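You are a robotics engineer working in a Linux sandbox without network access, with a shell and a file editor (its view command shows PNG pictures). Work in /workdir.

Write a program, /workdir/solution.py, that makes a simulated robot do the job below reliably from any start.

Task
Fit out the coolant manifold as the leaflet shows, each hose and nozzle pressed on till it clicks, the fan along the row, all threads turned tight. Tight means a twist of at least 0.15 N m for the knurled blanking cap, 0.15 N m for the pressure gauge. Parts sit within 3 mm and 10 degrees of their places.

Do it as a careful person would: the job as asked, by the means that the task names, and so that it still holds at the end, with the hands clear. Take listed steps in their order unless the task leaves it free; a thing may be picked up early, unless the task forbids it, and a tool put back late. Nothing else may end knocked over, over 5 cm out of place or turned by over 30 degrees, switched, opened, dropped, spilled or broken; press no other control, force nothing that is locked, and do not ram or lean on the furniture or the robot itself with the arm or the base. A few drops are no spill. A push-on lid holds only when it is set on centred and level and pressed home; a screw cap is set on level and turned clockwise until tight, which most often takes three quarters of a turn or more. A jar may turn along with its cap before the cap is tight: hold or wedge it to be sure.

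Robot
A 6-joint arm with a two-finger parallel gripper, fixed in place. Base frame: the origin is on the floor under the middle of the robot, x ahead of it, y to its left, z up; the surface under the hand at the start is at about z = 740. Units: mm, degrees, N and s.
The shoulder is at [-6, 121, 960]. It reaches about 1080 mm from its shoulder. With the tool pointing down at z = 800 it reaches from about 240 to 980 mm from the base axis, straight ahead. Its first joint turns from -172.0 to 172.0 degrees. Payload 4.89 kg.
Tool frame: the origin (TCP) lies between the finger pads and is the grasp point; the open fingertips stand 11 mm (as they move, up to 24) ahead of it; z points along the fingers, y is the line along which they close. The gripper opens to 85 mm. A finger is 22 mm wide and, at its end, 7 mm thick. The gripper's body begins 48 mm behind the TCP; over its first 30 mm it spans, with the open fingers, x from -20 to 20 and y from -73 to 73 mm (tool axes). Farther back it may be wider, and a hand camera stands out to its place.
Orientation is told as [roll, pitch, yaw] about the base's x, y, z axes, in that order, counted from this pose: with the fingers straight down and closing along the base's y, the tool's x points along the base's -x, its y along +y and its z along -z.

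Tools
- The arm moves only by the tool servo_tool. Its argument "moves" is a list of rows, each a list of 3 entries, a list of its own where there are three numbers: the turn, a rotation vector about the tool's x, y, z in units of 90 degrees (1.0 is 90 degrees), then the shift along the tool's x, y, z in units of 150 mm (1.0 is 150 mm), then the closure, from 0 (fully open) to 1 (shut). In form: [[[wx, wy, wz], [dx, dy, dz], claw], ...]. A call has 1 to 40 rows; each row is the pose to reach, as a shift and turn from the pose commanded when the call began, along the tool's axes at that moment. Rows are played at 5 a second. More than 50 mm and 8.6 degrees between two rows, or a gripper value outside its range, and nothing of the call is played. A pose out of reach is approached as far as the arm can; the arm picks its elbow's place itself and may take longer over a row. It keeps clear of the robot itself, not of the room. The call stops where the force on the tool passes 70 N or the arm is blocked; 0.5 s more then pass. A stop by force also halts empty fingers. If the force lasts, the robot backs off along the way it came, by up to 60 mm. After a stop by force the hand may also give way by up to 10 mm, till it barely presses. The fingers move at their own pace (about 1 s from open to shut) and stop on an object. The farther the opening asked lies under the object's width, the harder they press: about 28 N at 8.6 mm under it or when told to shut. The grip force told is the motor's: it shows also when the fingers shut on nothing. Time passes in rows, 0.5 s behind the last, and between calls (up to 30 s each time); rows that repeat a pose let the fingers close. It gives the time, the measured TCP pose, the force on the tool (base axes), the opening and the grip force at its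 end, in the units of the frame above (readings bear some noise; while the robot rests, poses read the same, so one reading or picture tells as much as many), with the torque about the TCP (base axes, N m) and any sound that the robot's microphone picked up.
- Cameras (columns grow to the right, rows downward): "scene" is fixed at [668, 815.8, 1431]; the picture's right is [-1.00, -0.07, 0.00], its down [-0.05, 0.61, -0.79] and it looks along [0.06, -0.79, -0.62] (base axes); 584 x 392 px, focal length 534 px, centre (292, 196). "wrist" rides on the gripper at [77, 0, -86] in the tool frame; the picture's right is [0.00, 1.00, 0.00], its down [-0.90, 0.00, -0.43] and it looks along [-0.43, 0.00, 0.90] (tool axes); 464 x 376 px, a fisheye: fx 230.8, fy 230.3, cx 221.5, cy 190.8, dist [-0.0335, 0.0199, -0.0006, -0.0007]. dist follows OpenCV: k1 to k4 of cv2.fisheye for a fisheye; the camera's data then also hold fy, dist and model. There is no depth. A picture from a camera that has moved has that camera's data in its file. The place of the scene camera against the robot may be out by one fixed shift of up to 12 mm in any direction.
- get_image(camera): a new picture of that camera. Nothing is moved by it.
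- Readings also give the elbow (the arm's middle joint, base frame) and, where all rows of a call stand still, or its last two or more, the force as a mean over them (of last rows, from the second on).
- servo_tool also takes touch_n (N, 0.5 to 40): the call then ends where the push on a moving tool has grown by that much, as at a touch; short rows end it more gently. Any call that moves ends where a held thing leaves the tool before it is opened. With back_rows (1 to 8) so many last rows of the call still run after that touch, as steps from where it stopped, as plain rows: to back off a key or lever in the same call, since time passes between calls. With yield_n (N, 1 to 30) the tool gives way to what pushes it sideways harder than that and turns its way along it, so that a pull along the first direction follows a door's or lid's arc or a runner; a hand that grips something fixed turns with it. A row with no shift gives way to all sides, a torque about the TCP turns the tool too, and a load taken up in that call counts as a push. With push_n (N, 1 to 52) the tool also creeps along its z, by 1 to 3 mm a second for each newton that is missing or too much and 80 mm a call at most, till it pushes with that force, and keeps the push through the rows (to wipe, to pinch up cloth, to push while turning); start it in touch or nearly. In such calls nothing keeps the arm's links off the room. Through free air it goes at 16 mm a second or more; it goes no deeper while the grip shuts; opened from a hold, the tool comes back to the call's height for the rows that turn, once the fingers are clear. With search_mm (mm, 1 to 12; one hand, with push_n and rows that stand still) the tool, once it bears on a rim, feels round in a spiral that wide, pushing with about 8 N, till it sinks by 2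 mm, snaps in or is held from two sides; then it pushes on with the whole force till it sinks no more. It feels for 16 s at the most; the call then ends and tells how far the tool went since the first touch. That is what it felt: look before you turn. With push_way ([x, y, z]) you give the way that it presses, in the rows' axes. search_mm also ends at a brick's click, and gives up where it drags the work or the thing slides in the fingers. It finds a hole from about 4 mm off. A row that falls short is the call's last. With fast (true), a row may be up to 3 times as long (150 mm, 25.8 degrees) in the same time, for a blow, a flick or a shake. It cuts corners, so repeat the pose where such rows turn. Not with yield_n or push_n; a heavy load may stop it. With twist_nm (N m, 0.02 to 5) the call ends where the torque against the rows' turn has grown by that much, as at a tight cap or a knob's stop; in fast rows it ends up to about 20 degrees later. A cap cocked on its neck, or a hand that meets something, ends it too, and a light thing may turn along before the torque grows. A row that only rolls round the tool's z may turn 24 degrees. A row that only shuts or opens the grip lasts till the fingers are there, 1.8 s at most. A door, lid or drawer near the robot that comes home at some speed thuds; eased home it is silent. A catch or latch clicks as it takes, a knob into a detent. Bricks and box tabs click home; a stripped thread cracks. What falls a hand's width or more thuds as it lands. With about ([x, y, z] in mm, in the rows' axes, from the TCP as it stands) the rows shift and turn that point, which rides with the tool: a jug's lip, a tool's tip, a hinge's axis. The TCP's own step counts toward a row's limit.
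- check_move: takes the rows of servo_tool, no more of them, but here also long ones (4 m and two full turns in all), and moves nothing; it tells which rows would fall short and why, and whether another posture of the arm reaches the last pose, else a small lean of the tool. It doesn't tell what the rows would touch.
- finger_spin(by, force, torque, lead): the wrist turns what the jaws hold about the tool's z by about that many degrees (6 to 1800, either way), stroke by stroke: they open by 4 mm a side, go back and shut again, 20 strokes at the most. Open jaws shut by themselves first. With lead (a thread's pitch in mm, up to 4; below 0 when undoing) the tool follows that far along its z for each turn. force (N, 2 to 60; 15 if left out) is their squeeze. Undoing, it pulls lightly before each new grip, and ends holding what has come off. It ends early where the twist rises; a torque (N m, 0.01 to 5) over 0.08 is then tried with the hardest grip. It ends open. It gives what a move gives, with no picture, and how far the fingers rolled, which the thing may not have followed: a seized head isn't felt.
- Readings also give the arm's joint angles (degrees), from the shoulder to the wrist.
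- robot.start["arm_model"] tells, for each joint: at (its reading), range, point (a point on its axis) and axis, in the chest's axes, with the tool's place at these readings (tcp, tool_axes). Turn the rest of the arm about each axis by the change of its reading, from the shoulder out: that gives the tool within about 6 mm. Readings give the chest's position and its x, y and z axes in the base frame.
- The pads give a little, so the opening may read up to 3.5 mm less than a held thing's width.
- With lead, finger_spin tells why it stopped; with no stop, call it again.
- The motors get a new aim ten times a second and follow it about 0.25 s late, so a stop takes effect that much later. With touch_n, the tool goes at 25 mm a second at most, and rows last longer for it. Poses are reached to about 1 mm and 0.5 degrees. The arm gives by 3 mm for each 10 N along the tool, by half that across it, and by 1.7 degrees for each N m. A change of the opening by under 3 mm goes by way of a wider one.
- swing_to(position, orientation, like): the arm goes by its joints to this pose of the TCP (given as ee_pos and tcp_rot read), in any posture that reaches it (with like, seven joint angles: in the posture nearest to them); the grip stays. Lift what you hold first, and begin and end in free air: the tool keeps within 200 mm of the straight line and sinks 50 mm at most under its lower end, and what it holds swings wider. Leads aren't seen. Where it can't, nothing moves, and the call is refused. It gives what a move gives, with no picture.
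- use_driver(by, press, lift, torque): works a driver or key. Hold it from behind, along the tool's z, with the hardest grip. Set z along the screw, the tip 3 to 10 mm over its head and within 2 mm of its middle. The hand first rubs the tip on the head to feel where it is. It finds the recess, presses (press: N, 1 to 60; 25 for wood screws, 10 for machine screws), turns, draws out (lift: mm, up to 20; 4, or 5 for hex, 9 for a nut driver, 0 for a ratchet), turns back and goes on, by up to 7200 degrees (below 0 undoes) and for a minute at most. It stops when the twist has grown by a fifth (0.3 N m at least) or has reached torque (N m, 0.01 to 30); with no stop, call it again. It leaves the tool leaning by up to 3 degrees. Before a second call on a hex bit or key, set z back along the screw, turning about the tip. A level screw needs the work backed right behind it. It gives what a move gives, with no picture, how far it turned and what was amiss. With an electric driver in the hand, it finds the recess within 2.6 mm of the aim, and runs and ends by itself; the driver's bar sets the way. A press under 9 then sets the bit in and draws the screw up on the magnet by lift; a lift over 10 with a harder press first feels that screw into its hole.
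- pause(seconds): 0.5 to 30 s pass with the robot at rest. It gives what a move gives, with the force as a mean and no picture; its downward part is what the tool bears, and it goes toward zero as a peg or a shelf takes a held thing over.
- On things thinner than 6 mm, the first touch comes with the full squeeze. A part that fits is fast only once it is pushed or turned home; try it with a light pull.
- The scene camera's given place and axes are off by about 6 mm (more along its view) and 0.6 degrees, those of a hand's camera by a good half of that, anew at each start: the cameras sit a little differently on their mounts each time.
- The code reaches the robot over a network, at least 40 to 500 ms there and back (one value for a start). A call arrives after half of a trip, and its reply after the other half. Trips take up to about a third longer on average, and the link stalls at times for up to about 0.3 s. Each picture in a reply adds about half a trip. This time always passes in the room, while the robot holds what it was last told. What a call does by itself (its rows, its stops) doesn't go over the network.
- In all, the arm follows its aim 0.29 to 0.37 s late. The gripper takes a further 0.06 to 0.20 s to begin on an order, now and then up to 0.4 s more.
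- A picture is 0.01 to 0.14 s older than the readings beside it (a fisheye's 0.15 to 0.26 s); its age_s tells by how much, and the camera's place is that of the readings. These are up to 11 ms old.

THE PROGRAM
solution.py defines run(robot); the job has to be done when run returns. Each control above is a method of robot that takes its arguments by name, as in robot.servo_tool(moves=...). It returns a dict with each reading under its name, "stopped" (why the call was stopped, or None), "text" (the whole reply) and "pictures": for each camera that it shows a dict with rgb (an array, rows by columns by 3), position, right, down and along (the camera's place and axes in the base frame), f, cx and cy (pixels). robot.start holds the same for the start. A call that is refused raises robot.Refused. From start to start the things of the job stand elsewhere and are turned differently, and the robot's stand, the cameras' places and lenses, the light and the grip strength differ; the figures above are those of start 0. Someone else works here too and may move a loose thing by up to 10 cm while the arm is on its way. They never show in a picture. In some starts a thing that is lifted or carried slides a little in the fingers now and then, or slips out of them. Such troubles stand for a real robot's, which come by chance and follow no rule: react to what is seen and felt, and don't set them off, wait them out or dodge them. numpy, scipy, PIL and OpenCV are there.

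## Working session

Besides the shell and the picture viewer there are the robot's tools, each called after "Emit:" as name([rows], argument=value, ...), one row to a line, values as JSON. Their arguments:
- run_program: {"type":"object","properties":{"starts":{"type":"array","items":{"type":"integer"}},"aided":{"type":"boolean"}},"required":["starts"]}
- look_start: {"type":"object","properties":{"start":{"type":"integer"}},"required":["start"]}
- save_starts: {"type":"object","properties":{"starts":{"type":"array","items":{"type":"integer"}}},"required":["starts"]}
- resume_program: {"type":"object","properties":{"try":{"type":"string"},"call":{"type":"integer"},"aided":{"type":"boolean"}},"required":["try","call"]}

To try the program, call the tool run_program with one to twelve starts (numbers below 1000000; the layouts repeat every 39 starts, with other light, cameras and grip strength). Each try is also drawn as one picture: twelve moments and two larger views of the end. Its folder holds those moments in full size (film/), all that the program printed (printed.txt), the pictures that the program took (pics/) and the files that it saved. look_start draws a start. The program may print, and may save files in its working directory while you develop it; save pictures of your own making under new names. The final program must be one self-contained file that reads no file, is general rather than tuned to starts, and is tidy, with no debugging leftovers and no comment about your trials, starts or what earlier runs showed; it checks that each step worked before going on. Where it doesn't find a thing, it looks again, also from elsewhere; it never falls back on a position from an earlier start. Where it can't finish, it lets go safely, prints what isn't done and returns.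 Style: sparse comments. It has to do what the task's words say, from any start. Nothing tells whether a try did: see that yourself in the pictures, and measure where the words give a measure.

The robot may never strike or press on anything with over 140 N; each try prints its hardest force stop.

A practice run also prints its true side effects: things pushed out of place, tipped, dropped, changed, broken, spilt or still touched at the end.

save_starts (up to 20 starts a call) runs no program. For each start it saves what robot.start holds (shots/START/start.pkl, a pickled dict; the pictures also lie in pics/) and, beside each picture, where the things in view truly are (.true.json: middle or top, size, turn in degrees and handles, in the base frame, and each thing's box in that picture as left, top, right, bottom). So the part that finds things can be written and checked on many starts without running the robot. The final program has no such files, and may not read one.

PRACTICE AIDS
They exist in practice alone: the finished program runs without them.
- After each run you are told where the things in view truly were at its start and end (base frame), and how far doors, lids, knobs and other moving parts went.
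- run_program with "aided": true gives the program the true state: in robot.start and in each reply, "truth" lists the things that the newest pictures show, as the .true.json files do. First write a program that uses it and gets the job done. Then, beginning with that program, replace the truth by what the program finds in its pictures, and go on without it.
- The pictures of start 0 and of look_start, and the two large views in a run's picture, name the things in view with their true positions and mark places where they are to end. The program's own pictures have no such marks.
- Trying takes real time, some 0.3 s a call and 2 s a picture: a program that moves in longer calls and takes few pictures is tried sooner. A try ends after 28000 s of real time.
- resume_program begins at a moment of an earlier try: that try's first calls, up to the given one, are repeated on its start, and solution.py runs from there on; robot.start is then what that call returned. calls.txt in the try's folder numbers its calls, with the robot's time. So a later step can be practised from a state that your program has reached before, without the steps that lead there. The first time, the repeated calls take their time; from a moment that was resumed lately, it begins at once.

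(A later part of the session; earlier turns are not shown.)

```bash
cd /workdir && cat src/c_see.py
```

```text
# ---------------------------------------------------------------- pictures

# Ranges of log brightness, log(red / green) and log(blue / green), counted from the table's.
TINTS = {
    "red": [(-3, 1), (0.65, 3), (-0.7, 0)],
    "purple": [(-2, 1), (0.3, 1), (0.25, 1.2)],
    "blue": [(-2, 1), (-0.9, 0.12), (0.22, 1.2)],
    "green": [(-2, 1), (-1.5, -0.18), (-1, -0.18)],
    "yellow": [(-2, 1), (0.2, 0.55), (-3, -0.68)],
    "black": [(-4, -1), (-0.15, 0.3), (-0.12, 0.1)],
    "gloss": [(-2, -0.7), (0.12, 0.3), (-0.1, 0.08)],
    "brass": [(-1.2, 1), (0.12, 0.42), (-0.7, -0.2)],
    "glare": [(0.65, 2), (0.12, 0.3), (-0.25, 0.1)],
    "grey": [(-0.65, -0.1), (0.11, 0.24), (-0.04, 0.08)],
    "white": [(-0.05, 2), (0.13, 0.28), (-0.14, 0.09)],
    "table": [(-0.5, 0.3), (-0.08, 0.06), (-0.05, 0.05)],
    "any": [(-9, 9)] * 3,
}
TINT_MARGIN = np.array([0.5, 0.07, 0.1], np.float32)


class Camera:
    """The hand camera: its lens, and its mount on the tool, which calibration corrects."""

    def __init__(self, picture, tool):
        self.focal = np.array([picture["f"], picture.get("fy", picture["f"])])
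        self.centre = np.array([picture["cx"], picture["cy"]])
        self.dist = picture["dist"]
        self.stated = between(tool, self.stated_pose(picture))
        self.mount, self.doubt = self.stated, 16
        rows, columns = np.shape(picture["rgb"])[:2]
        flat = (np.dstack(np.meshgrid(np.arange(columns), np.arange(rows))) - self.centre) / self.focal
        angles = np.linspace(0, 1.6, 400)
        off_axis = np.interp(np.linalg.norm(flat, axis=2), self.bent(angles), angles)
        self.rays = np.dstack([unit(flat) * np.sin(off_axis)[..., None], np.cos(off_axis)])
        self.lit = off_axis < 1.03

    @staticmethod
    def stated_pose(picture):
        T = pose(picture["position"])
        T[:3, :3] = Rotation.from_matrix(np.c_[picture["right"], picture["down"], picture["along"]]).as_matrix()
        return T

    def bent(self, t):
        return t * (1 + sum(k * t ** (2 * i + 2) for i, k in enumerate(self.dist)))

    def pixels(self, points):
        r = np.maximum(np.hypot(points[..., 0], points[..., 1]), 1e-9)
        scale = self.bent(np.minimum(np.arctan2(r, points[..., 2]), 1.6)) / r
        return self.centre + self.focal * points[..., :2] * scale[..., None]


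def sample(image, pixels, smooth=cv2.INTER_LINEAR):
    return cv2.remap(image, pixels.astype(np.float32), None, smooth)


def grown(mask, by):
    disc = cv2.getStructuringElement(cv2.MORPH_ELLIPSE, (2 * abs(by) + 1,) * 2)
    return (cv2.dilate if by > 0 else cv2.erode)(mask.astype(np.uint8), disc) > 0


class View:
    def __init__(self, camera, picture, tool, width):
        self.camera, self.width = camera, width
        self.tool = camera.stated_pose(picture) @ np.linalg.inv(camera.stated)
        self.tool[:3, 3] = tool[:3, 3]
        self.rgb = np.asarray(picture["rgb"], np.float32)
        self.refresh()
        self.tint, self.matches, self.change = self.table_tint(), {}, None

    def refresh(self):
        hand = [apply(self.tool, p) for p in hand_pieces(round(self.width))[:11]]
        self.free = self.camera.lit & ~self.mask(hand, self.camera.doubt)

    def without(self, pieces):
        view = copy(self)
        view.free = self.free & ~self.mask(pieces, 2)
        return view

    @property
    def pose(self):
        return self.tool @ self.camera.mount

    def project(self, points):
        T = self.pose
        return self.camera.pixels((points - T[:3, 3]) @ T[:3, :3])

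    def on_level(self, z):
        """Where each pixel's ray meets the level z."""
        T = self.pose
        rays = self.camera.rays @ T[:3, :3].T
        return T[:3, 3] + rays * ((z - T[2, 3]) / np.minimum(rays[..., 2:], -1e-3))

    def sees(self, points):
        return sample(self.free.astype(np.uint8), self.project(points)[None], cv2.INTER_NEAREST)[0] > 0

    def hulls(self, pieces):
        """Each piece's outline: its corners in space, and on a plane square to the line of sight."""
        T = self.pose
        along = unit(np.vstack(pieces).mean(0) - T[:3, 3])
        across = unit(np.cross(T[:3, 1], along))
        axes = np.c_[across, np.cross(along, across), along]
        for piece in pieces:
            q = (piece - T[:3, 3]) @ axes
            flat = self.camera.focal[0] * q[:, :2] / np.maximum(q[:, 2:], 1)
            order = cv2.convexHull(flat.astype(np.float32), returnPoints=False)[:, 0]
            yield piece[order], flat[order]

    def polygons(self, pieces):
        for piece in pieces:
            corners, _ = next(self.hulls([piece]))
            if len(corners) < 12:
                shares = np.linspace(0, 1, 8, endpoint=False)[None, :, None]
                corners = (corners[:, None] * (1 - shares) + np.roll(corners, -1, 0)[:, None] * shares)
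            yield self.project(corners.reshape(-1, 3))

    def mask(self, pieces, grow=0):
        canvas = np.zeros(self.rgb.shape[:2], np.uint8)
        for polygon in self.polygons(pieces):
            cv2.fillPoly(canvas, [np.round(polygon * 8).astype(np.int32)], 1, shift=3)
        return grown(canvas, grow)

    def outline(self, pieces, step=2.0):
        """Points in space on the silhouette of the pieces, and its outward normals in the picture."""
        hulls = list(self.hulls(pieces))
        points, tangents = [], []
        for k, (corners, flat) in enumerate(hulls):
            edges, flat_edges = np.roll(corners, -1, 0) - corners, np.roll(flat, -1, 0) - flat
            ends = np.r_[0, np.cumsum(np.linalg.norm(flat_edges, axis=1))]
            place = np.interp(np.arange(step / 2, ends[-1], step), ends, np.arange(len(ends)))
            i, share = place.astype(int), (place % 1)[:, None]
            spots, open_ = flat[i] + share * flat_edges[i], np.ones(len(i), bool)
            for _, other in hulls[:k] + hulls[k + 1:]:
                out = unit(np.roll(other, -1, 0) - other)[:, ::-1] * (1, -1)
                open_ &= (spots @ out.T - (other * out).sum(1)).max(1) > 0.05
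            points.append((corners[i] + share * edges[i])[open_])
            tangents.append(unit(edges[i])[open_])
        points, tangents = np.vstack(points), np.vstack(tangents)
        return points, unit(self.project(points + 0.05 * tangents) - self.project(points))[:, ::-1] * (1, -1)

    def edges(self, pieces, reach):
        """Pairs silhouette points with the colour edges that lie within reach pixels of them."""
        points, normals = self.outline(pieces)
        pixels = self.project(points)
        offsets = np.arange(-reach - 1.25, reach + 1.26, 0.25)
        if not len(points):
            return points, normals, pixels
        grid = pixels[:, None] + offsets[None, :, None] * normals[:, None]
        colour = sample(self.rgb, grid, cv2.INTER_CUBIC)
        colour -= 0.7 * colour.mean(2, keepdims=True)
        change = np.linalg.norm(colour[:, 8:] - colour[:, :-8], axis=2)
        before, at, after, offsets = change[:, :-2], change[:, 1:-1], change[:, 2:], offsets[5:-5]
        free = sample(self.free.astype(np.uint8), grid[:, 5:-5], cv2.INTER_NEAREST) > 0
        strength = at * ((at >= before) & (at > after) & free) * np.exp(-0.5 * (offsets / reach) ** 2)
        best = np.arange(len(points)), strength.argmax(1)
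        bend = np.minimum(before[best] - 2 * at[best] + after[best], -1e-6)
        found = offsets[best[1]] + np.clip((before[best] - after[best]) / bend, -1, 1) / 8
        good = (strength[best] > 4) & free[:, len(offsets) // 2]
        return points[good], normals[good], (pixels + found[:, None] * normals)[good]

    def table_tint(self):
        """Log brightness and two log colour ratios, all counted from the table's."""
        spots = self.on_level(TABLE)
        red, green, blue = np.log(self.rgb + 4).transpose(2, 0, 1)
        tint = np.dstack([(red + green + blue) / 3, red - green, blue - green])
        near = self.free & (np.abs(spots[..., 0] - 720) < 420) & (np.abs(spots[..., 1]) < 560)
        samples = tint[near if near.any() else self.free]
        tint -= np.median(samples[samples[:, 1] < np.percentile(samples[:, 1], 20) + 0.08], axis=0)
        tint[(self.rgb.max(2) > 245) & (self.rgb.min(2) > 220)] = 0.7, 0.2, 0
        return tint

    def likeness(self, colours):
        """From 0 to 1, how well each pixel matches any of the colours."""
        for colour in set(colours.split()) - set(self.matches):
            low, high = np.array(TINTS[colour], np.float32).T
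            outside = (np.maximum(low - self.tint, self.tint - high) / TINT_MARGIN).max(2)
            self.matches[colour] = np.clip(1 - outside, 0, 1)
        return np.max([self.matches[colour] for colour in colours.split()], axis=0)

    def compare(self, earlier):
        """Notes where the picture differs from one taken earlier from the same place."""
        now = np.log(self.rgb + 20)
        then = np.log(sample(earlier.rgb, earlier.project(self.on_level(TABLE + BLOCK_HEIGHT))) + 20)
        then += np.median((now - then)[self.free], axis=0)
        beyond = np.maximum(cv2.erode(then, np.ones((3, 3))) - now, now - cv2.dilate(then, np.ones((3, 3))))
        self.change = np.clip(cv2.blur(np.maximum(beyond.max(2), 0), (3, 3)) / 0.06 - 0.5, 0, 1)


def align(views, shapes, start, slack, reaches, camera=None):
    """Moves the pose start till the shapes' silhouettes lie on the views' edges.

    shapes(view) lists the groups of pieces to outline. slack bounds the shifts along and the turns about the pose's own axes; 0 holds one fixed.
    With a camera, its mount is fitted too. Returns the pose and the share of the outline that fits.
    """
    slack = np.r_[slack, [8, 8, 8, 0.7, 0.7, 0.7] if camera else [0] * 6]
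    x = np.zeros(12)

    def current(values):
        x[slack > 0] = values
        if camera:
            camera.mount = camera.stated @ pose(x[6:9], x[9:])
        return start @ pose(x[:3], x[3:6])

    def misses(values):
        T = current(values)
        rows = [((view.project(apply(T, points)) - pixels) * normals).sum(1)
                for view, points, normals, pixels in pairs]
        return np.concatenate(rows + [0.3 * values / slack[slack > 0]])

    if camera:
        error = between(camera.stated, camera.mount)
        x[6:] = np.r_[error[:3, 3], turn_of(error)]
    values = x[slack > 0]
    for reach in reaches:
        T, pairs = current(values), []
        for view in views:
            found = [view.edges([apply(T, p) for p in pieces], reach) for pieces in shapes(view)]
            points, normals, pixels = (np.vstack(column) for column in zip(*found))
            pairs.append((view, apply(np.linalg.inv(T), points), normals, pixels))
        miss = misses(values)
        slopes = np.column_stack([misses(values + 0.01 * e) - miss for e in np.eye(len(values))]) / 0.01
        step = np.zeros(len(values))
        for scale in np.geomspace(reach / 2, max(0.35, reach / 6), 6):
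            weights = 1 / (1 + ((miss + slopes @ step) / scale) ** 2)
            weights[-len(values):] = 1
            step = -np.linalg.solve(slopes.T * weights @ slopes, slopes.T * weights @ miss)
        values = values + step
    close = (np.abs(misses(values)[:-len(values)]) < 0.8).sum()
    T = current(values)
    total = sum(view.sees(view.outline([apply(T, p) for p in pieces])[0]).sum()
                for view in views for pieces in shapes(view))
    return T, close / max(total, 1)


class Plan:
    """A grid of 3 mm cells over the table, for finding the large flat things."""
    XS, YS = np.arange(330, 1300, 3.0), np.arange(-650, 650, 3.0)

    @classmethod
    def covers(cls, spot):
        return cls.XS[0] < spot[0] < cls.XS[-1] and cls.YS[0] < spot[1] < cls.YS[-1]

    @classmethod
    def of(cls, views, images, z):
        cells = np.dstack([*np.meshgrid(cls.XS, cls.YS), np.full((len(cls.YS), len(cls.XS)), z)])
        total, count = 0, 0
        for view, image in zip(views, images):
            pixels = view.project(cells)
            total = total + sample((image * view.free).astype(np.float32), pixels)
            count = count + sample(view.free.astype(np.float32), pixels)
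        return total / np.maximum(count, 1)

    @classmethod
    def best(cls, layers, radius, yaws):
        """layers pair a plan with a function of (x, y) that gives the cells to be high and to be low."""
        X, Y = np.meshgrid(*[np.arange(-(radius // 3), radius // 3 + 1) * 3.0] * 2)
        found = []
        for yaw in yaws:
            c, s = np.cos(np.radians(yaw)), np.sin(np.radians(yaw))
            score = 0
            for plan, pattern in layers:
                high, low = pattern(c * X + s * Y, c * Y - s * X)
                kernel = (high / high.sum() - low / low.sum()).astype(np.float32)
                score = score + cv2.filter2D(plan, -1, kernel, borderType=cv2.BORDER_CONSTANT)
            j, i = np.unravel_index(score.argmax(), score.shape)
            found.append((score[j, i], pose((cls.XS[i], cls.YS[j], TABLE), yaw * UP)))
        return max(found, key=lambda f: f[0])


def rectangle(half_x, half_y):
    def pattern(x, y):
        outside = np.maximum(abs(x) - half_x, abs(y) - half_y)
        return outside < 0, (outside > 3) & (outside < 15)
    return pattern
```

```bash
cd /workdir && cat src/d_scene.py
```

```text
class Scene:
    """What stands where on the table."""

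    def __init__(self):
        self.manifold, self.ports = make_manifold(), make_ports()
        self.holder, self.leaflet, self.parts = make_holder(), make_leaflet(), make_parts()

    def things(self, *but):
        everything = [self.manifold, self.ports, self.holder, self.leaflet, *self.parts]
        return [thing for thing in everything if thing.pose is not None and thing not in but]

    def loose(self, *but):
        return [part for part in self.parts if part in self.things(*but) and not part.fitted]

    def points(self, *but):
        return np.vstack([np.zeros((0, 3))] + [apply(thing.pose, thing.skin) for thing in self.things(*but)])

    def seat(self, part):
        return self.manifold.pose @ part.seat

    def on_port(self, part):
        off = between(self.seat(part), part.pose)
        return np.linalg.norm(off[:3, 3] - 4 * UP) < 9 and off[2, 2] > 0.9

    def screens(self, part, T, eye):
        """The pieces of other things that hide the part at pose T from the eye, and the share they hide."""
        corners = np.vstack(part.pieces)
        corners = apply(T, corners[corners[:, :2] @ apply(np.linalg.inv(T), eye)[:2] >= 0][::3])
        pieces, hidden = [], np.zeros(len(corners), bool)
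        for other in self.things(part):
            back = np.linalg.inv(other.pose)
            hits = crossed(other.faces, apply(back, eye), apply(back, corners))
            hidden |= hits.any(0)
            pieces += [apply(other.pose, piece) for piece, hit in zip(other.pieces, hits) if hit.any()]
        return pieces, hidden.mean()

    def gain(self, view, thing):
        """From -1 to 1, how much each pixel speaks for the thing, given the others."""
        likeness = view.likeness(thing.colours)
        known, covered = np.zeros_like(likeness), np.zeros(likeness.shape, bool)
        for other in self.things(thing):
            mask = view.mask(other.placed(), 2)
            known[mask] = np.maximum(known, view.likeness(other.colours))[mask]
            covered |= mask
        if view.change is not None:
            likeness, known = likeness * np.maximum(view.change, 1 - known), 0
        return np.where(covered, likeness * (1.3 - known) - 0.3, 2 * likeness - 1) * view.free

    def find_manifold(self, views):
        def ports(x, y):
            on_port = np.any([np.hypot(x - px, y - py) < 11 for px, py in STUDS + NIPPLES], axis=0)
            return on_port, rectangle(51, 109)(x, y)[0] & ~on_port

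        body = Plan.of(views, [1 - view.likeness("table") for view in views], TABLE + BLOCK_HEIGHT)
        brass = Plan.of(views, [view.likeness("brass") for view in views], TABLE + SEAT_HEIGHT)
        score, T = Plan.best([(body, rectangle(51, 109)), (brass, ports)], 140, range(-180, 180, 4))
        self.manifold.pose = self.ports.pose = T if score > 0.9 else None

    def measure_manifold(self, views, camera, fine):
        """Fits the manifold's place and the camera's mount together; returns the share that fits."""
        shapes = [[block(51, 109, BLOCK_HEIGHT, BLOCK_HEIGHT)]] + [port_pieces(p) for p in STUDS + NIPPLES if fine]
        slack, reaches = ([5, 5, 0, 0, 0, 3], (4, 2, 2)) if fine else ([30, 30, 0, 0, 0, 10], (12, 8, 4, 2))
        T, fit = align(views, lambda view: shapes, self.manifold.pose, slack, reaches, camera)
        self.manifold.pose = self.ports.pose = T
        return fit

    def find_furniture(self, views):
        def foot_of_card(x, y):
            beside = (abs(x - 5) < 15) & (abs(abs(y) - 245) < 20)
            return (abs(x - 15) < 15) & (abs(y) < 205), (abs(x + 15) < 12) & (abs(y) < 205) | beside

        self.holder.pose = self.leaflet.pose = None
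        pale = [view.likeness("white grey") * ~view.mask(self.manifold.placed(), 2) for view in views]
        score, T = Plan.best([(Plan.of(views, pale, TABLE), foot_of_card)], 270, range(-46, 47, 2))
        self.leaflet.pose = T if score > 0.4 else None
        plan = Plan.of(views, [np.maximum(self.gain(view, self.holder), 0) for view in views], TABLE + PLATE_HEIGHT)
        score, T = Plan.best([(plan, rectangle(55, 55))], 100, range(0, 90, 4))
        if score > 0.4:
            face = [[block(55, 55, PLATE_HEIGHT, PLATE_HEIGHT)]]
            self.holder.pose, _ = align(views, lambda view: face, T, [6, 6, 0, 0, 0, 5], (4, 2))

    def bears(self, spot):
        """Whether a thing can rest with its foot at this spot."""
        for thing in (self.manifold, self.holder):
            if thing.pose is not None:
                beyond = abs(apply(np.linalg.inv(thing.pose), spot)) - thing.pieces[0].max(0)
                if beyond[:2].max() < 0:
                    return abs(beyond[2]) < 1
        return spot[2] == TABLE

    def guesses(self, part, view, gain):
        """Resting poses that put the part on the likeliest patches of a view."""
        patches = cv2.morphologyEx((gain > 0.2).astype(np.uint8), cv2.MORPH_CLOSE, np.ones((3, 3)))
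        _, labels, stats, _ = cv2.connectedComponentsWithStats(patches)
        origin, ranked = view.pose[:3, 3], []
        for label in np.flatnonzero(stats[1:, 4] >= 20) + 1:
            rays = view.camera.rays[labels == label] @ view.pose[:3, :3].T
            spots = origin + rays * ((TABLE + 12 - origin[2]) / np.minimum(rays[:, 2:], -0.1))
            spot = spots.mean(0)
            size = len(rays) * (np.linalg.norm(spot - origin) / view.camera.focal[0]) ** 2
            misfit = abs(np.log(size / part.shadow))
            if misfit < 1.6 and Plan.covers(spot):
                ranked.append((misfit, spot, heading(np.linalg.eigh(np.cov(spots[:, :2].T))[1][:, 1])))
        for _, spot, course in sorted(ranked, key=lambda patch: patch[0])[:5]:
            rests = [(0, [0] if part.round else range(0, 180, 30)),
                     (part.lying_tilt, course + np.arange(0, 360, 180 if part.height > 50 else 45)),
                     (180, [0] if part.height < 35 else [])]
            for (tilt, turns), level in product(rests, (TABLE, TABLE + PLATE_HEIGHT, TABLE + BLOCK_HEIGHT)):
                rest = part.rest(tilt)
                z = level + apply(rest, part.middle)[2]
                x, y, _ = origin + (spot - origin) * (z - origin[2]) / (spot[2] - origin[2])
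                if self.bears(np.array([x, y, level])):
                    yield from (pose((x, y, level), turn * UP) @ rest for turn in turns)

    def find(self, part, views):
        """Looks for the part in the views; returns its pose or None."""
        match, guesses = Match(self, part, views), {}
        for view, gain in zip(views, match.gains):
            for T in self.guesses(part, view, gain):
                guesses.setdefault((*np.round(T[:3, 3] / 6), *np.round(T[:3, :3].ravel() * 2)), T)
        ranked = sorted(guesses.values(), key=match.total, reverse=True)
        found = []
        for low, high, count, favour in ((0.9, 2, 2, 1.15), (-0.9, 0.9, 4, 1), (-2, -0.9, 1, 1)):
            for T in [T for T in ranked if low < T[2, 2] < high][:count]:
                T, fit = match.settle(match.climb(T, ON_LEVEL), ON_LEVEL)
                found.append((match.total(T) * (0.5 + fit) * favour, T, fit))
        found.sort(key=lambda f: -f[0])
        on_port = shifted(self.seat(part), 5 * UP)
        for T in [T for _, T, _ in found[:3]] + ([on_port] if match.total(on_port) > 0 else []):
            T, fit = match.settle(match.climb(match.climb(T, FREE), FREE), FREE)
            if lowest(T, part.pieces) > TABLE - 3:
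                found.append((match.total(T) * (0.5 + fit) * 0.88, T, fit))
        for _, T, fit in sorted(found, key=lambda f: -f[0]):
            total, agreement, seen = match.rate(T)
            part.info = (round(match.total(T)), round(float(agreement), 2), round(float(seen), 2), round(float(fit), 2), len(guesses))  #D
            if total > 150 and agreement > 0.3 and seen > 0.25 and fit > 0.45:
                return match.right_way_up(T)
        return None

    def find_parts(self, parts, views):
        """The plainest colours go first, as each find helps to tell the rest apart."""
        for part in parts:
            part.pose = None
        for part in sorted(parts, key=lambda p: (list(TINTS).index(p.colours.split()[0]), -len(p.colours))):
            part.pose = self.find(part, views)
            print(f"   found {part.name} {getattr(part, 'info', 0)}", part.pose is not None and (apply(part.pose, part.middle).round(), round(angle(part.pose[:3, 2], UP)), ERR(part, part.pose)))  #D

    def missing(self, views):
        """The loose parts whose places show plainly without them."""
        rated = [(part, *Match(self, part, views, part.pose).rate(part.pose)) for part in self.loose()]
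        return [part for part, total, agreement, seen in rated if total < -20 and agreement < -0.2 and seen > 0.5]


# The ways in which a part may be off, as shifts along and turns about three axes.
FREE, ON_LEVEL = np.array([8, 8, 8, 25, 25, 25]), np.array([8, 8, 0, 0, 0, 25])
IN_FINGERS, ON_SEAT = np.array([5, 0.7, 5, 0, 10, 0]), np.array([4, 4, 1, 6, 6, 10])


class Match:
    """Weighs poses of one part against some views, leaving out what hides it where it is expected."""

    def __init__(self, scene, part, views, expected=None):
        self.part, self.views, self.hidden = part, views, 0
        if expected is not None:
            screens = [scene.screens(part, expected, view.pose[:3, 3]) for view in views]
            self.views = [view.without(pieces) for view, (pieces, _) in zip(views, screens)]
            self.hidden = min(share for _, share in screens)
        self.gains = [scene.gain(view, part) for view in self.views]

    def rate(self, T):
        """The summed gain over the silhouettes, the share of it that agrees, and the share seen."""
        inside, spill = [], 0
        for view, gain in zip(self.views, self.gains):
            mask = view.mask(self.part.placed(T))
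            x, y, width, height = cv2.boundingRect(mask.astype(np.uint8))
            window = np.s_[max(y - 5, 0):y + height + 5, max(x - 5, 0):x + width + 5]
            mask, gain = mask[window], gain[window]
            inside.append(gain[grown(mask, -1)])
            spill += np.maximum(gain[grown(mask, 4) & ~grown(mask, 1)], 0).sum()
        inside = np.concatenate(inside)
        total, weight = inside.sum() - 0.7 * spill, np.abs(inside).sum()
        return total, total / (weight + 15), weight / (len(inside) + 1)

    def total(self, T):
        return self.rate(T)[0]

    def climb(self, T, slack):
        """Tries steps each way about the part's middle and keeps those that gain."""
        best = self.total(T)
        for scale, step, sign in product((0.75, 0.35), np.diag(slack)[slack > 0], (1, -1)):
            about = pose(apply(T, self.part.middle))
            trial = about @ pose(sign * scale * step[:3], sign * scale * step[3:]) @ between(about, T)
            best, T = max((best, T), (self.total(trial), trial), key=lambda pair: pair[0])
        return T

    def settle(self, T, slack, frame=None, reaches=(4, 2.5, 2)):
        """Shifts and turns the part about its middle, or in a frame, till its outline fits; returns pose and fit."""
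        frame = pose(apply(T, self.part.middle)) if frame is None else frame
        rest = between(frame, T)

        def shapes(view):
            return [[apply(rest, piece) for piece in self.part.contour(T, view.pose[:3, 3])]]

        frame, fit = align(self.views, shapes, frame, slack, reaches)
        return frame @ rest, fit

    def right_way_up(self, T):
        """A cap's outline is the same either way up; its bore shows as a dark middle."""
        def bore(T):
            contrasts = []
            for view in self.views:
                ring, disc = (apply(T, rings(radii, 12)) for radii in ([(8.5, 0), (9.5, 0)], [(3, 0), (4.8, 0)]))
                if angle(-T[:3, 2], view.pose[:3, 3] - T[:3, 3]) < 72 and view.sees(disc).all():
                    light = [sample(view.tint[..., 0], view.project(points)[None]).mean() for points in (ring, disc)]
                    contrasts.append(light[0] - light[1])
            print('      bore', np.round(contrasts, 2))  #D
            return np.mean(contrasts) if contrasts else 0.1

        if "cap" not in self.part.name:
            return T
        return max(T, T @ pose(2 * self.part.middle, (0, 180, 0)), key=bore)
```

```bash
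cd /workdir && cat src/e_plan.py
```

```text
# ---------------------------------------------------------------- planning

PARKED, LIFT = tool_pose((520, 0, 1060)), 18


def backed(T, by):
    return T @ pose((0, 0, -by))


def tilt(T):
    return angle(T[:3, 2], -UP)


def clearance(T, width, points, load=()):
    """The least gap between the points and the arm, the hand or the load (points in the tool's frame)."""
    posture = Posture(T)
    if not posture.possible:
        return -np.inf
    local = apply(np.linalg.inv(T), points)
    near = (np.abs(local - (10, 0, -60)) < (115, 105, 175)).all(1)
    gaps = [posture.gap(points[::7]), gap(hand_faces(width), local[near]),
            lowest(T, hand_pieces(width)[10:]) - TABLE]
    return min(gaps + [gap(faces, local[near]) for faces in load])


class Grasp:
    """tips and tool are poses in the part's frame; rest is how the part is to be set down, if it has to be."""

    def __init__(self, part, tips, rest=None, play=6, awkward=0.0):
        x, y, z = apply(np.linalg.inv(tips), part.skin).T
        touched = y[(z < 3) & (np.abs(x) < PAD_HALF + 3)]
        low, high = (touched.min(), touched.max()) if len(touched) else (-5, 5)
        self.part, self.rest = part, part.rest(0) if rest is None else rest
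        self.width = min(round(high - low), FULL_WIDTH)
        self.opening = min(self.width + 2 * play, FULL_WIDTH)
        self.tool = tips @ pose((0, (low + high) / 2, -fingertip(self.width)))
        self.awkward = awkward

    @classmethod
    def across(cls, part, spin, slant=0, offset=0, rise=0, rest=None):
        """Fingers across the part's axis: spun about it, slanted from it, set off to one side or raised."""
        side = np.sin(np.radians(slant))
        tips = pose(turn=spin * UP) @ tool_pose((10 * side + offset, 0, part.grip + 9 * abs(side) + rise), 0, slant)
        grasp = cls(part, tips, rest)
        grasp.awkward = abs(offset) / 2 + abs(rise) / 12 + abs(grasp.width - part.width) / 2
        for at in () if rest is None else (part.pose, rest):
            grasp.tool = shifted(grasp.tool, max(1.8 - grasp.headroom(at), 0) * at[2, :3])
        return grasp

    def headroom(self, at):
        """How far the shut fingers stay over what the part rests on."""
        return lowest(at @ self.tool, hand_pieces(self.width)) - lowest(at, self.part.pieces)

    def standoff(self, at):
        """How far to draw the tool back till the fingertips are well over the part."""
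        T, top = at @ self.tool, apply(at, self.part.skin)[:, 2].max()
        return (top + 25 - lowest(T, hand_pieces(self.opening))) / -T[2, 2]

    def hover(self, at):
        return backed(at @ self.tool, self.standoff(at))

    def room(self, at, points, enough=12):
        """The least clearance on the way in to the part at this pose."""
        T = at @ self.tool
        if not Posture(shifted(T, 20 * UP)).possible:
            return -np.inf
        above = points[points[:, 2] > lowest(at, self.part.pieces) + 0.7]
        for step in [T] + line(T, self.hover(at), 15, eased=False):
            enough = min(enough, clearance(step, self.opening, above))
            if enough < 0:
                break
        return enough


class Planner:
    LEAST_ROOM = 3

    def __init__(self, scene, camera):
        self.scene, self.camera, self.failed = scene, camera, []

    def misgiving(self, grasp):
        """Counts against a grasp that is like some that have failed."""
        offs = [between(T, grasp.part.pose @ grasp.tool) for T in self.failed]
        return 5 * sum(np.linalg.norm(off[:3, 3]) < 8 and np.linalg.norm(turn_of(off)) < 25 for off in offs)

    def merit(self, grasp, points):
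        """Counts the room round the hand, a plain grip and a clear view of the part."""
        part = grasp.part
        room = grasp.room(part.pose, points)
        if room < self.LEAST_ROOM:
            return -np.inf
        _, hidden = self.scene.screens(part, part.pose, (part.pose @ grasp.tool @ self.camera.mount)[:3, 3])
        return room - grasp.awkward - 8 * hidden - self.misgiving(grasp)

    def grasp_from_above(self, part, points=None):
        """The best grasp along an upright part's axis, or None."""
        if angle(part.pose[:3, 2], UP) > 8 and not self.scene.on_port(part):
            return None
        points = self.scene.points(part) if points is None else points
        spins = range(0, 360, 10) if part.round else (90, 270)
        offsets = [0] if part.screwed else [0, 4, -4]
        grasps = [Grasp.across(part, spin, offset=offset) for spin, offset in product(spins, offsets)]
        merits = [self.merit(grasp, points) - abs(Posture(part.pose @ grasp.tool).roll + 60) / 100 for grasp in grasps]
        return grasps[np.argmax(merits)] if max(merits) > -np.inf else None

    def handy(self, part):
        """Whether the part can still be gripped from above when its turn comes."""
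        earlier = self.scene.parts[:self.scene.parts.index(part)]
        points = [self.scene.points(*self.scene.parts)] + [apply(self.scene.seat(p), p.skin) for p in earlier]
        return self.grasp_from_above(part, np.vstack(points)) is not None

    def seats(self, part):
        return [self.scene.seat(part) @ pose(turn=turn * UP) for turn in range(0, 360, 10 if part.round else 180)]

    def seating(self, grasp):
        """The part's pose on its seat that leaves the hand most room, above all from what is fixed."""
        part = grasp.part
        if self.scene.on_port(part):
            return min(self.seats(part), key=lambda T: angle(T[:3, 0], part.pose[:3, 0]))
        points, fixed = self.scene.points(part), self.scene.points(*self.scene.loose())
        return max(self.seats(part), key=lambda T: 10 * grasp.room(T, fixed, 5) + grasp.room(T, points, 15)
                   - abs(Posture(T @ grasp.tool).roll + 90) / 100)

    def in_the_way(self, grasp, seat):
        """A loose part that the hand would touch at the seat, or while it turns there."""
        turns, margin = (self.seats(grasp.part), 7) if grasp.part.screwed else ([seat], self.LEAST_ROOM)
        for other in self.scene.loose(grasp.part):
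            points = apply(other.pose, other.skin)
            if apart(other.pose, seat) < 140 and any(-np.inf < grasp.room(T, points) < margin for T in turns):
                return other
        return None

    def free_spots(self, part):
        points = self.scene.points(part)

        def merit(spot):
            return (min(np.linalg.norm(points[:, :2] - spot[:2], axis=1).min(), 120)
                    - np.linalg.norm(spot - part.pose[:3, 3]) / 20)

        spots = np.array(list(product(range(560, 801, 40), range(-360, 361, 40), [TABLE])))
        spots = spots[np.linalg.norm(spots - part.pose[:3, 3], axis=1) > 50]
        return sorted(spots, key=merit, reverse=True)[:12:3]

    def place(self, grasp):
        """A free place for the gripped part, or None. A lying part is laid so that it can be stood up from there."""
        part, rest = grasp.part, grasp.rest
        points, lying = self.scene.points(part), abs(angle(rest[:3, 2], UP) - part.lying_tilt) < 10
        sequels = [Grasp.across(part, heading(-side * rest[2, :3]), side * part.lying_tilt / 2) for side in (1, -1)]
        for spot in self.free_spots(part):
            if lying:
                best = heading(spot) + 180 - heading(rest[:3, 2])
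            else:
                best = heading((part.pose @ grasp.tool)[:3, 1]) - heading((rest @ grasp.tool)[:3, 1])
            for turn in sorted(range(-180, 180, 20), key=abs):
                place = pose(spot, (best + turn) * UP) @ rest
                if grasp.room(place, points) > 10 and (not lying or any(
                        tilt(place @ sequel.tool) < 57 and sequel.room(place, points) > 6 for sequel in sequels)):
                    return place
        return None

    def restaging(self, part, points):
        """A grasp that lets the part be set down upright, or as near to that as one move can; or None."""
        rises = {0, max(part.height - part.grip - 14, 0)}
        for rest_tilt, slants in ((0, (0, 15, 25, 35, 45, 55)), (part.lying_tilt, range(45, 150, 15))):
            options = []
            for spin, slant, sign in product(range(0, 360, 15), slants, (1, -1)):
                rest = part.rest(sign * rest_tilt, -spin)
                ends = [at @ pose(turn=spin * UP) @ tool_pose((0, 0, 0), 0, sign * slant) for at in (part.pose, rest)]
                steepest = max(map(tilt, ends))
                if steepest > 57 or abs(ends[0][2, 1]) > 0.2 or sign < 0 and slant == 0:
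                    continue
                for offset, rise in product((0, 4, -4), rises):
                    grasp = Grasp.across(part, spin, sign * slant, offset, rise, rest)
                    options.append((self.merit(grasp, points) - steepest / 8, grasp))
            if grasp := self.best_workable(options):
                return grasp
        return None

    def extraction(self, part, points):
        """A tight pinch, across or end to end and at any lean, that gets a hemmed-in or far part out; or None."""
        rest = shifted(part.pose, -np.r_[apply(part.pose, part.middle)[:2], lowest(part.pose, part.pieces)])
        points = points[np.linalg.norm(points - part.pose[:3, 3], axis=1) < 400]
        options = []
        for yaw, pitch, roll in product(range(0, 360, 15), range(-45, 46, 15), (0, 15, -15)):
            T = tool_pose(part.pose[:3, 3], heading(part.pose[:3, 2]) + yaw, pitch) @ pose(turn=(roll, 0, 0))
            turned = between(part.pose, T)
            skew = abs(90 - angle(turned[:3, 1], UP))
            heights = [p[:, 2].mean() for p in part.pieces] if skew < 32 else [part.height / 2] if skew > 73 else []
            awkward = min(skew, 90 - skew) / 12 + tilt(T) / 30 + abs(roll) / 15
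            for height, offset, depth in product(heights, (0, 7, -7), (4, 9)):
                grasp = Grasp(part, shifted(turned, height * UP) @ pose((offset, 0, depth)), rest, 3)
                if grasp.width < 80 and grasp.headroom(part.pose) > 1.2:
                    room = grasp.room(part.pose, points, 5)
                    if room > 0.5:
                        off_centre = (abs(offset) + abs(height - part.height / 2) / 4 - depth) / 7
                        options.append((room - awkward - off_centre - self.misgiving(grasp), grasp))
        return self.best_workable(options)

    def workable(self, grasp):
        """Whether the arm can get to the grasp, lift the part and carry it to a free place."""
        part, hold, place = grasp.part, np.linalg.inv(grasp.tool), self.place(grasp)
        if place is None:
            return False
        points, load = self.scene.points(part), [faces_of(part.placed(hold))]
        rising = [shifted(part.pose @ grasp.tool, share * LIFT * UP) for share in (0.33, 0.67, 1)]
        return (all(clearance(T, grasp.width, points, load) > 0 for T in rising)
                and self.route(PARKED, grasp.hover(part.pose), FULL_WIDTH)
                and self.route(rising[-1], shifted(place @ grasp.tool, LIFT * UP), grasp.width, part, hold))

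    def best_workable(self, options):
        """Chooses among pairs of merit and grasp."""
        ranked = sorted(options, key=lambda option: -option[0])[:20]
        return next((grasp for merit, grasp in ranked if merit > -np.inf and self.workable(grasp)), None)

    def route(self, A, B, width, part=None, hold=None):
        """Corners of a clear way: back along the fingers, across over the loose things, in along the fingers."""
        points = self.scene.points(part)
        load = [faces_of(part.placed(hold))] if part else []
        carried = hand_pieces(width) + (part.placed(hold) if part else [])
        needed = min([20] + [clearance(T, width, points, load) - 2 for T in (A, B) if Posture(T).possible])

        def raised(T, level):
            T = backed(T, max(level - lowest(T, carried), 0) / max(-T[2, 2], 0.5))
            inward = unit((Posture.SHOULDER - T[:3, 3]) * (1, 1, 0))
            return next((shifted(T, d * inward) for d in range(0, 200, 5) if Posture(shifted(T, d * inward)).in_reach), T)

        def clear(corners):
            steps = (T for a, b in zip(corners, corners[1:]) for T in line(a, b, 14, eased=False))
            steps = dropwhile(lambda T: not Posture(T).possible, steps)
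            return all(clearance(T, width, points, load) > needed for T in steps)

        track = np.linspace(A[:2, 3], B[:2, 3], 12)
        tops = [apply(p.pose, p.skin)[:, 2].max() for p in self.scene.loose(part)
                if np.linalg.norm(track - p.pose[:2, 3], axis=1).min() < 170]
        floor = max(tops, default=TABLE + 30) + 15 if np.linalg.norm(track[0] - track[-1]) > 30 else TABLE
        for detour in (False, True):
            for level in np.arange(floor, 1060, 25):
                a, b = raised(A, level), raised(B, level)
                via = tool_pose((560, (a[1, 3] + b[1, 3]) / 2, max(a[2, 3], b[2, 3])))
                corners = [A, a, via, b, B] if detour else [A, a, b, B]
                if clear(corners):
                    return corners
        return None

    def viewpoints(self, spot, distance=290, count=3):
        """Clear tool poses that aim the hand camera at the spot from several sides."""
        points, found = self.scene.points(), []
        for turn in (0, 110, -110, 50, -50, 25, -25):
            for pitch in (0, 20, 35):
                T = tool_pose((0, 0, 0), heading(spot) + turn, pitch)
                T = shifted(T, spot - apply(T @ self.camera.mount, distance * UP))
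                if clearance(T, FULL_WIDTH, points) > 30 and lowest(T, hand_pieces(FULL_WIDTH)) > TABLE + 60:
                    found.append((turn, T))
                    break
        return [T for _, T in sorted(found[:count], key=lambda f: f[0])]
```

```bash
cd /workdir && cat src/f_job.py
```

```text
# ---------------------------------------------------------------- the job

class Job:
    def __init__(self, robot):
        self.robot, self.arm, self.scene = robot, Arm(robot), Scene()
        self.camera = Camera(robot.start["pictures"]["wrist"], self.arm.pose)
        self.planner = Planner(self.scene, self.camera)
        self.grasp = self.gripped_at = self.held = self.hold = None
        self.stations, self.rounds, self.unsure = [], [], []

    # ---- moving and looking

    def travel(self, goal):
        corners = self.planner.route(self.arm.aim, goal, round(self.arm.width), self.held, self.hold)
        if corners is None:
            raise Trouble("no clear way for the arm")
        rows = [T for a, b in zip(corners, corners[1:]) if not np.allclose(a, b) for T in line(a, b) + [b]]
        self.check(self.arm.follow(rows + [goal]))

    def check(self, stopped=None):
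        if self.held and self.arm.width < 6:
            part, self.held = self.held, None
            part.pose = self.arm.pose @ self.hold
            raise Trouble(f"the {part.name} left the fingers")
        if stopped:
            raise Trouble(f"the arm stopped: {stopped}")

    def look(self, T=None):
        if T is not None:
            self.travel(T)
        picture = self.robot.get_image(camera="wrist")["pictures"]["wrist"]
        return View(self.camera, picture, self.arm.pose, self.arm.width)

    def look_from(self, poses):
        """Views from all the poses, in their order; the arm begins at the nearer end."""
        self.arm.set_width(FULL_WIDTH)
        if poses and len(line(self.arm.aim, poses[-1])) < len(line(self.arm.aim, poses[0])):
            return [self.look(T) for T in poses[::-1]][::-1]
        return [self.look(T) for T in poses]

    def calibrate(self, views):
        """Adds views from all round the manifold and fits the camera's mount on it; tells whether that worked."""
        scene = self.scene
        x, y, _ = scene.manifold.pose[:3, 3]
        far = (-40, -150, 0), (-130, -50, 10), (130, 50, 10), (40, 140, 0)
        views += self.look_from([tool_pose((min(x - 55, 820), y + dy, 1030), *turn) for dy, *turn in far])
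        scene.measure_manifold(views, self.camera, fine=False)
        scene.find_furniture(views)
        near = (155, -125, 0), (170, 0, 20), (155, 115, 0)
        views += self.look_from([tool_pose((x, y, TABLE + height), *turn) for height, *turn in near])
        self.camera.doubt = 4
        for view in views:
            view.refresh()
        return scene.measure_manifold(views, self.camera, fine=True) > 0.6

    def survey(self):
        """Finds the manifold, then everything else."""
        scene, views = self.scene, []
        for y in (0, -280, 280, -140, 140):
            views += self.look_from([tool_pose((680, y, 1060), 0, 15)])
            scene.find_manifold(views)
            if scene.manifold.pose is not None and self.calibrate(views):
                break
            self.camera.mount = self.camera.stated
        else:
            raise Trouble("the manifold was not found")
        scene.find_parts(scene.parts, views)
        spot = shifted(scene.manifold.pose, (-10, 0, 215))[:3, 3]
        self.stations = [tool_pose(spot, *turn) for turn in ((-120, 0), (0, 15), (120, 0))]
        self.rounds = self.look_from(self.stations)
        self.unsure = [part for part in scene.parts if part.pose is None]
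        self.search()

    def search(self):
        """Looks for the parts in doubt round their last places, then on the manifold, then all over the table."""
        spots = [part.pose[:2, 3] for part in self.unsure if part.pose is not None] + [None]
        spots += [(620, 0), (650, -330), (920, -300), (950, 0), (920, 300), (650, 330)]
        for part in self.unsure:
            part.pose = None
        self.grasp = None
        for spot in spots:
            parts = [part for part in self.unsure if part.pose is None]
            if not parts:
                break
            TAG[0] = 'search'  #D
            if spot is None:
                views = self.look_from(self.stations)
                for view, earlier in zip(views, self.rounds):
                    view.compare(earlier)
            else:
                views = self.look_from(self.planner.viewpoints(np.r_[spot, TABLE + 10]))
            TAG[0] = ''  #D
            if views:
                self.scene.find_parts(parts, views)
        self.unsure = []

    # ---- picking and setting down

    def confirm(self, part, view):
        """Measures the part anew in a close view."""
        match = Match(self.scene, part, [view], part.pose)
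        if match.hidden > 0.6 or self.scene.on_port(part):
            return
        T, fit = match.settle(part.pose, ON_LEVEL, reaches=(6, 4, 2))
        _, agreement, seen = match.rate(T)
        print(f"   confirm {part.name} fit {fit:.2f} agree {agreement:.2f} seen {seen:.2f} hid {match.hidden:.2f} shift {(T[:3,3]-part.pose[:3,3]).round(1)} err {ERR(part, T)}")  #D
        there = fit > 0.7 or fit > 0.4 and (agreement > 0 or seen < 0.25)
        if there and (abs(T[2, 2]) < 0.9 or match.right_way_up(T) is T):
            part.pose = T
        elif (there or agreement < 0.6) and part.false_alarms < 2:
            raise Trouble(f"the {part.name} is not as it was")

    def grip(self, grasp):
        part, arm = grasp.part, self.arm
        self.grasp, self.unsure = grasp, [part]
        self.gripped_at = part.pose @ grasp.tool
        arm.clicked = part.clicked and self.scene.on_port(part)
        view, = self.look_from([grasp.hover(part.pose)])
        moved = [other for other in self.scene.missing([view]) if other.false_alarms < 2]
        if moved:
            self.unsure = moved
            raise Trouble("no longer in its place: " + ", ".join(p.name for p in moved))
        self.confirm(part, view)
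        arm.set_width(grasp.opening)
        self.check(arm.approach(part.pose @ grasp.tool, touch_n=6))
        self.confirm(part, self.look())
        arm.set_width(0)
        self.held, self.hold = part, between(arm.pose, part.pose)
        self.hold[1, 3] -= (self.hold @ grasp.tool)[1, 3]
        self.check()

    def extent(self):
        """The picture rows between which the held part shows, and how well its outline fits."""
        view, part = self.look(), self.held
        T, pads = view.tool @ self.hold, view.tool @ pose((fingertip(self.arm.width) - 10) * UP)
        T, fit = Match(self.scene, part, [view], T).settle(T, IN_FINGERS, pads, (7, 4, 2.5, 2))
        rows = view.project(apply(T, np.vstack(part.contour(T, view.pose[:3, 3]))))[:, 1]
        print(f"   extent {part.name} {rows.min():.1f} {rows.max():.1f} fit {fit:.2f} err {ERR(part, self.arm.pose @ self.hold)}")  #D
        return np.array([rows.min(), rows.max()]), fit

    def carry_to(self, seat):
        """Brings the held part to just over its seat and makes sure that it has not slid on the way."""
        part = self.held
        before, was_clear = self.extent()
        self.lift()
        self.travel(self.tool_for(seat, 34))
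        after, clear = self.extent()
        if was_clear > 0.75 and (clear < 0.5 or np.abs(after - before).max() > 2.8) and part.slides < 3:
            part.slides += 1
            raise Trouble(f"the {part.name} slid in the fingers")
        self.check(self.arm.approach(self.tool_for(seat, 18), touch_n=6))

    def lift(self):
        self.check(self.arm.creep(shifted(self.arm.aim, LIFT * UP), 5, touch_n=8))

    def tool_for(self, at, above=0):
        """The tool's pose that puts the held part at a pose, or over it."""
        return shifted(at @ np.linalg.inv(self.hold), above * UP)

    def height_over(self, seat):
        return (self.arm.pose - self.tool_for(seat))[2, 3]

    def release(self, at):
        arm, grasp = self.arm, self.grasp
        arm.set_width(grasp.opening)
        arm.aim, self.held = arm.pose, None
        grasp.part.pose, grasp.part.clicked = at, arm.clicked
        arm.follow(line(arm.aim, backed(arm.aim, grasp.standoff(at)), 20))

    def set_down(self):
        place = self.planner.place(self.grasp)
        if place is None:
            raise Trouble(f"there is no free place for the {self.held.name}")
        self.lift()
        self.travel(self.tool_for(place, 22))
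        self.arm.creep(self.tool_for(place, -12), 1.5, touch_n=2.5)
        self.check()
        self.release(place)

    def restage(self, part):
        """Sets a part down where, and as, it is easier to grip; first moves neighbours that hinder that."""
        scene = self.scene
        near = sorted(scene.loose(part), key=lambda other: apart(other.pose, part.pose))
        candidates = [part] + [other for other in near if apart(other.pose, part.pose) < 120]
        for plan, candidate in product((self.planner.restaging, self.planner.extraction), candidates):
            if grasp := plan(candidate, scene.points(candidate)):
                print(f"{plan.__name__} {candidate.name} tilt {angle(candidate.pose[:3,2],UP):.0f} tool {tilt(candidate.pose @ grasp.tool):.0f} w {grasp.width} to {angle(grasp.rest[:3,2],UP):.0f}")  #D
                self.grip(grasp)
                self.set_down()
                return self.search()
        raise Trouble(f"the {part.name} cannot be gripped")

    # ---- fitting

    def press_on(self, part, seat):
        """Presses straight till it clicks, feels round if it does not, then tries it with a light pull."""
        arm = self.arm
        for depth, force in ((8, 22), (13, 24)):
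            arm.creep(self.tool_for(seat, -depth), 1, touch_n=force)
            self.check()
            if arm.clicked:
                break
        else:
            arm.follow([arm.aim] * 5, push_n=24, search_mm=4)
        arm.creep(self.tool_for(seat, self.height_over(seat)), 1)
        self.check()
        if not arm.clicked:
            raise Trouble(f"the {part.name} did not click")
        if not arm.creep(shifted(arm.aim, 7 * UP), 0.4, touch_n=3):
            arm.clicked = False
        self.check()
        if not arm.clicked:
            raise Trouble(f"the {part.name} came off")
        self.release(seat)

    def spin(self, part, by, **settings):
        reply = self.arm.call("finger_spin", by=by, force=20, lead=1 if by > 0 else -1, **settings)
        part.turned += reply["fingers rolled"]
        self.arm.aim, self.arm.closure = self.arm.pose, 1.0
        return reply["text"]

    def screw_on(self, part, seat):
        """Turns till the torque rises; backs the part off again if that comes too soon."""
        arm = self.arm
        arm.creep(self.tool_for(seat, -4), 1.5, touch_n=3)
        self.check()
        arm.follow([arm.aim] * 3, push_n=6)
        self.check()
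        if self.height_over(seat) > 7.7:
            raise Trouble(f"the {part.name} did not go on its stud")
        self.held, part.pose = None, seat
        tight = any("rose to the torque" in self.spin(part, 720, torque=limit) for limit in (0.25, 0.25, 0.25, 0.19))
        if tight and part.turned < 450:
            self.spin(part, -part.turned - 360)
            self.held, part.turned = part if arm.width < self.grasp.width + 2 else None, 0
            raise Trouble(f"the {part.name} jammed on its stud")
        self.release(seat)
        if not tight:
            raise Trouble(f"the {part.name} did not get tight")

    def judge(self, part, views):
        """Whether the part shows on its seat and stands straight; notes its pose if it leans."""
        match = Match(self.scene, part, views, part.pose)
        T, fit = match.settle(part.pose, ON_SEAT)
        off = between(part.pose, T)
        aside = np.linalg.norm(apply(off, np.outer((0, part.height - 2 * SOCKET_DEPTH), UP))[:, :2], axis=1).max()
        print(f"   inspect {part.name} fit {fit:.2f} rate {np.round(match.rate(T)[1:], 2)} aside {aside:.1f} turn {turn_of(off).round()} seat err {ERR(part, part.pose)}")  #D
        if fit < 0.45 or not part.screwed and match.rate(T)[1] < 0:
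            part.fitted, self.unsure = False, [part]
            raise Trouble(f"the {part.name} does not show on its seat")
        crooked = aside > 2.2 or np.linalg.norm(turn_of(off)[:2 if part.round else 3]) > 6.5
        if crooked and not part.screwed and part.straightened < 2:
            print(f"the {part.name} stands crooked")
            part.pose, part.straightened = T, part.straightened + 1
            return False
        return True

    def advance(self, part):
        """Takes the next step toward fitting the part."""
        grasp = self.planner.grasp_from_above(part)
        if grasp is None:
            return self.restage(part)
        seat = self.planner.seating(grasp)
        other = self.planner.in_the_way(grasp, seat)
        if other:
            return self.restage(other)
        self.grip(grasp)
        if self.scene.on_port(part):
            self.arm.creep(self.tool_for(seat, (part.pose - seat)[2, 3]), 1, touch_n=20)
        else:
            part.turned = 0
            self.carry_to(seat)
        (self.screw_on if part.screwed else self.press_on)(part, seat)
        TAG[0] = 'inspect'  #D
        views = self.look_from(self.stations)
        TAG[0] = ''  #D
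        part.fitted = self.judge(part, views)
        self.rounds, self.unsure = views, []

    # ---- keeping at it

    def let_go(self):
        """Sets a held part down at a free place, or failing that on whatever lies below."""
        try:
            if self.held:
                self.set_down()
        except Trouble as trouble:
            print(trouble)
        if self.held:
            self.arm.creep(shifted(self.arm.aim, -200 * UP), 3, touch_n=3)
            self.release(self.arm.pose @ self.hold)

    def recover(self):
        """Frees the hand and finds the parts whose places are in doubt."""
        expected = {part: part.pose for part in self.unsure if part.pose is not None and part is not self.held}
        if self.grasp:
            self.planner.failed.append(self.gripped_at)
        if self.held:
            self.let_go()
        elif self.grasp and self.arm.pose[2, 3] < self.grasp.hover(self.grasp.part.pose)[2, 3] - 5:
            self.release(self.grasp.part.pose)
        self.search()
        for part, T in expected.items():
            unmoved = part.pose is not None and apart(part.pose, T) < 4
            part.false_alarms = part.false_alarms + 1 if unmoved else 0

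    def persist(self, part, step, done):
        for _ in range(25):
            try:
                if self.unsure:
                    self.recover()
                if part.pose is None or done(part):
                    return
                step(part)
            except Trouble as trouble:
                print(trouble)
                self.unsure = self.unsure or [part]

    def work(self):
        parts = self.scene.parts
        self.survey()
        for part in parts:
            self.persist(part, self.restage, self.planner.handy)
        for _ in range(3):
            for part in parts:
                print("==", part.name)  #D
                if not part.fitted and (part.base is None or part.base.fitted):
                    self.unsure += [part] if part.pose is None else []
                    self.persist(part, self.advance, lambda p: p.fitted)
            if self.all_in_place():
                return

    def all_in_place(self):
        """A nozzle in its place shows that its hose is too."""
        for part in self.scene.parts:
            try:
                if part.fitted and (part.screwed or part.base):
                    part.fitted = self.judge(part, self.rounds)
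            except Trouble as trouble:
                print(trouble)
        return all(part.fitted for part in self.scene.parts)

    def finish(self):
        self.let_go()
        self.arm.follow(line(self.arm.aim, backed(self.arm.aim, 25), 20))
        self.travel(PARKED)


def run(robot):
    job = Job(robot)
    JOB.append(job)  #D
    for stage in (job.work, job.finish):
        try:
            stage()
        except Trouble as trouble:
            print(trouble)
    left = [part.name for part in job.scene.parts if not part.fitted]
    print("Not done: " + ", ".join(left) if left else "The manifold is fitted out.")
```

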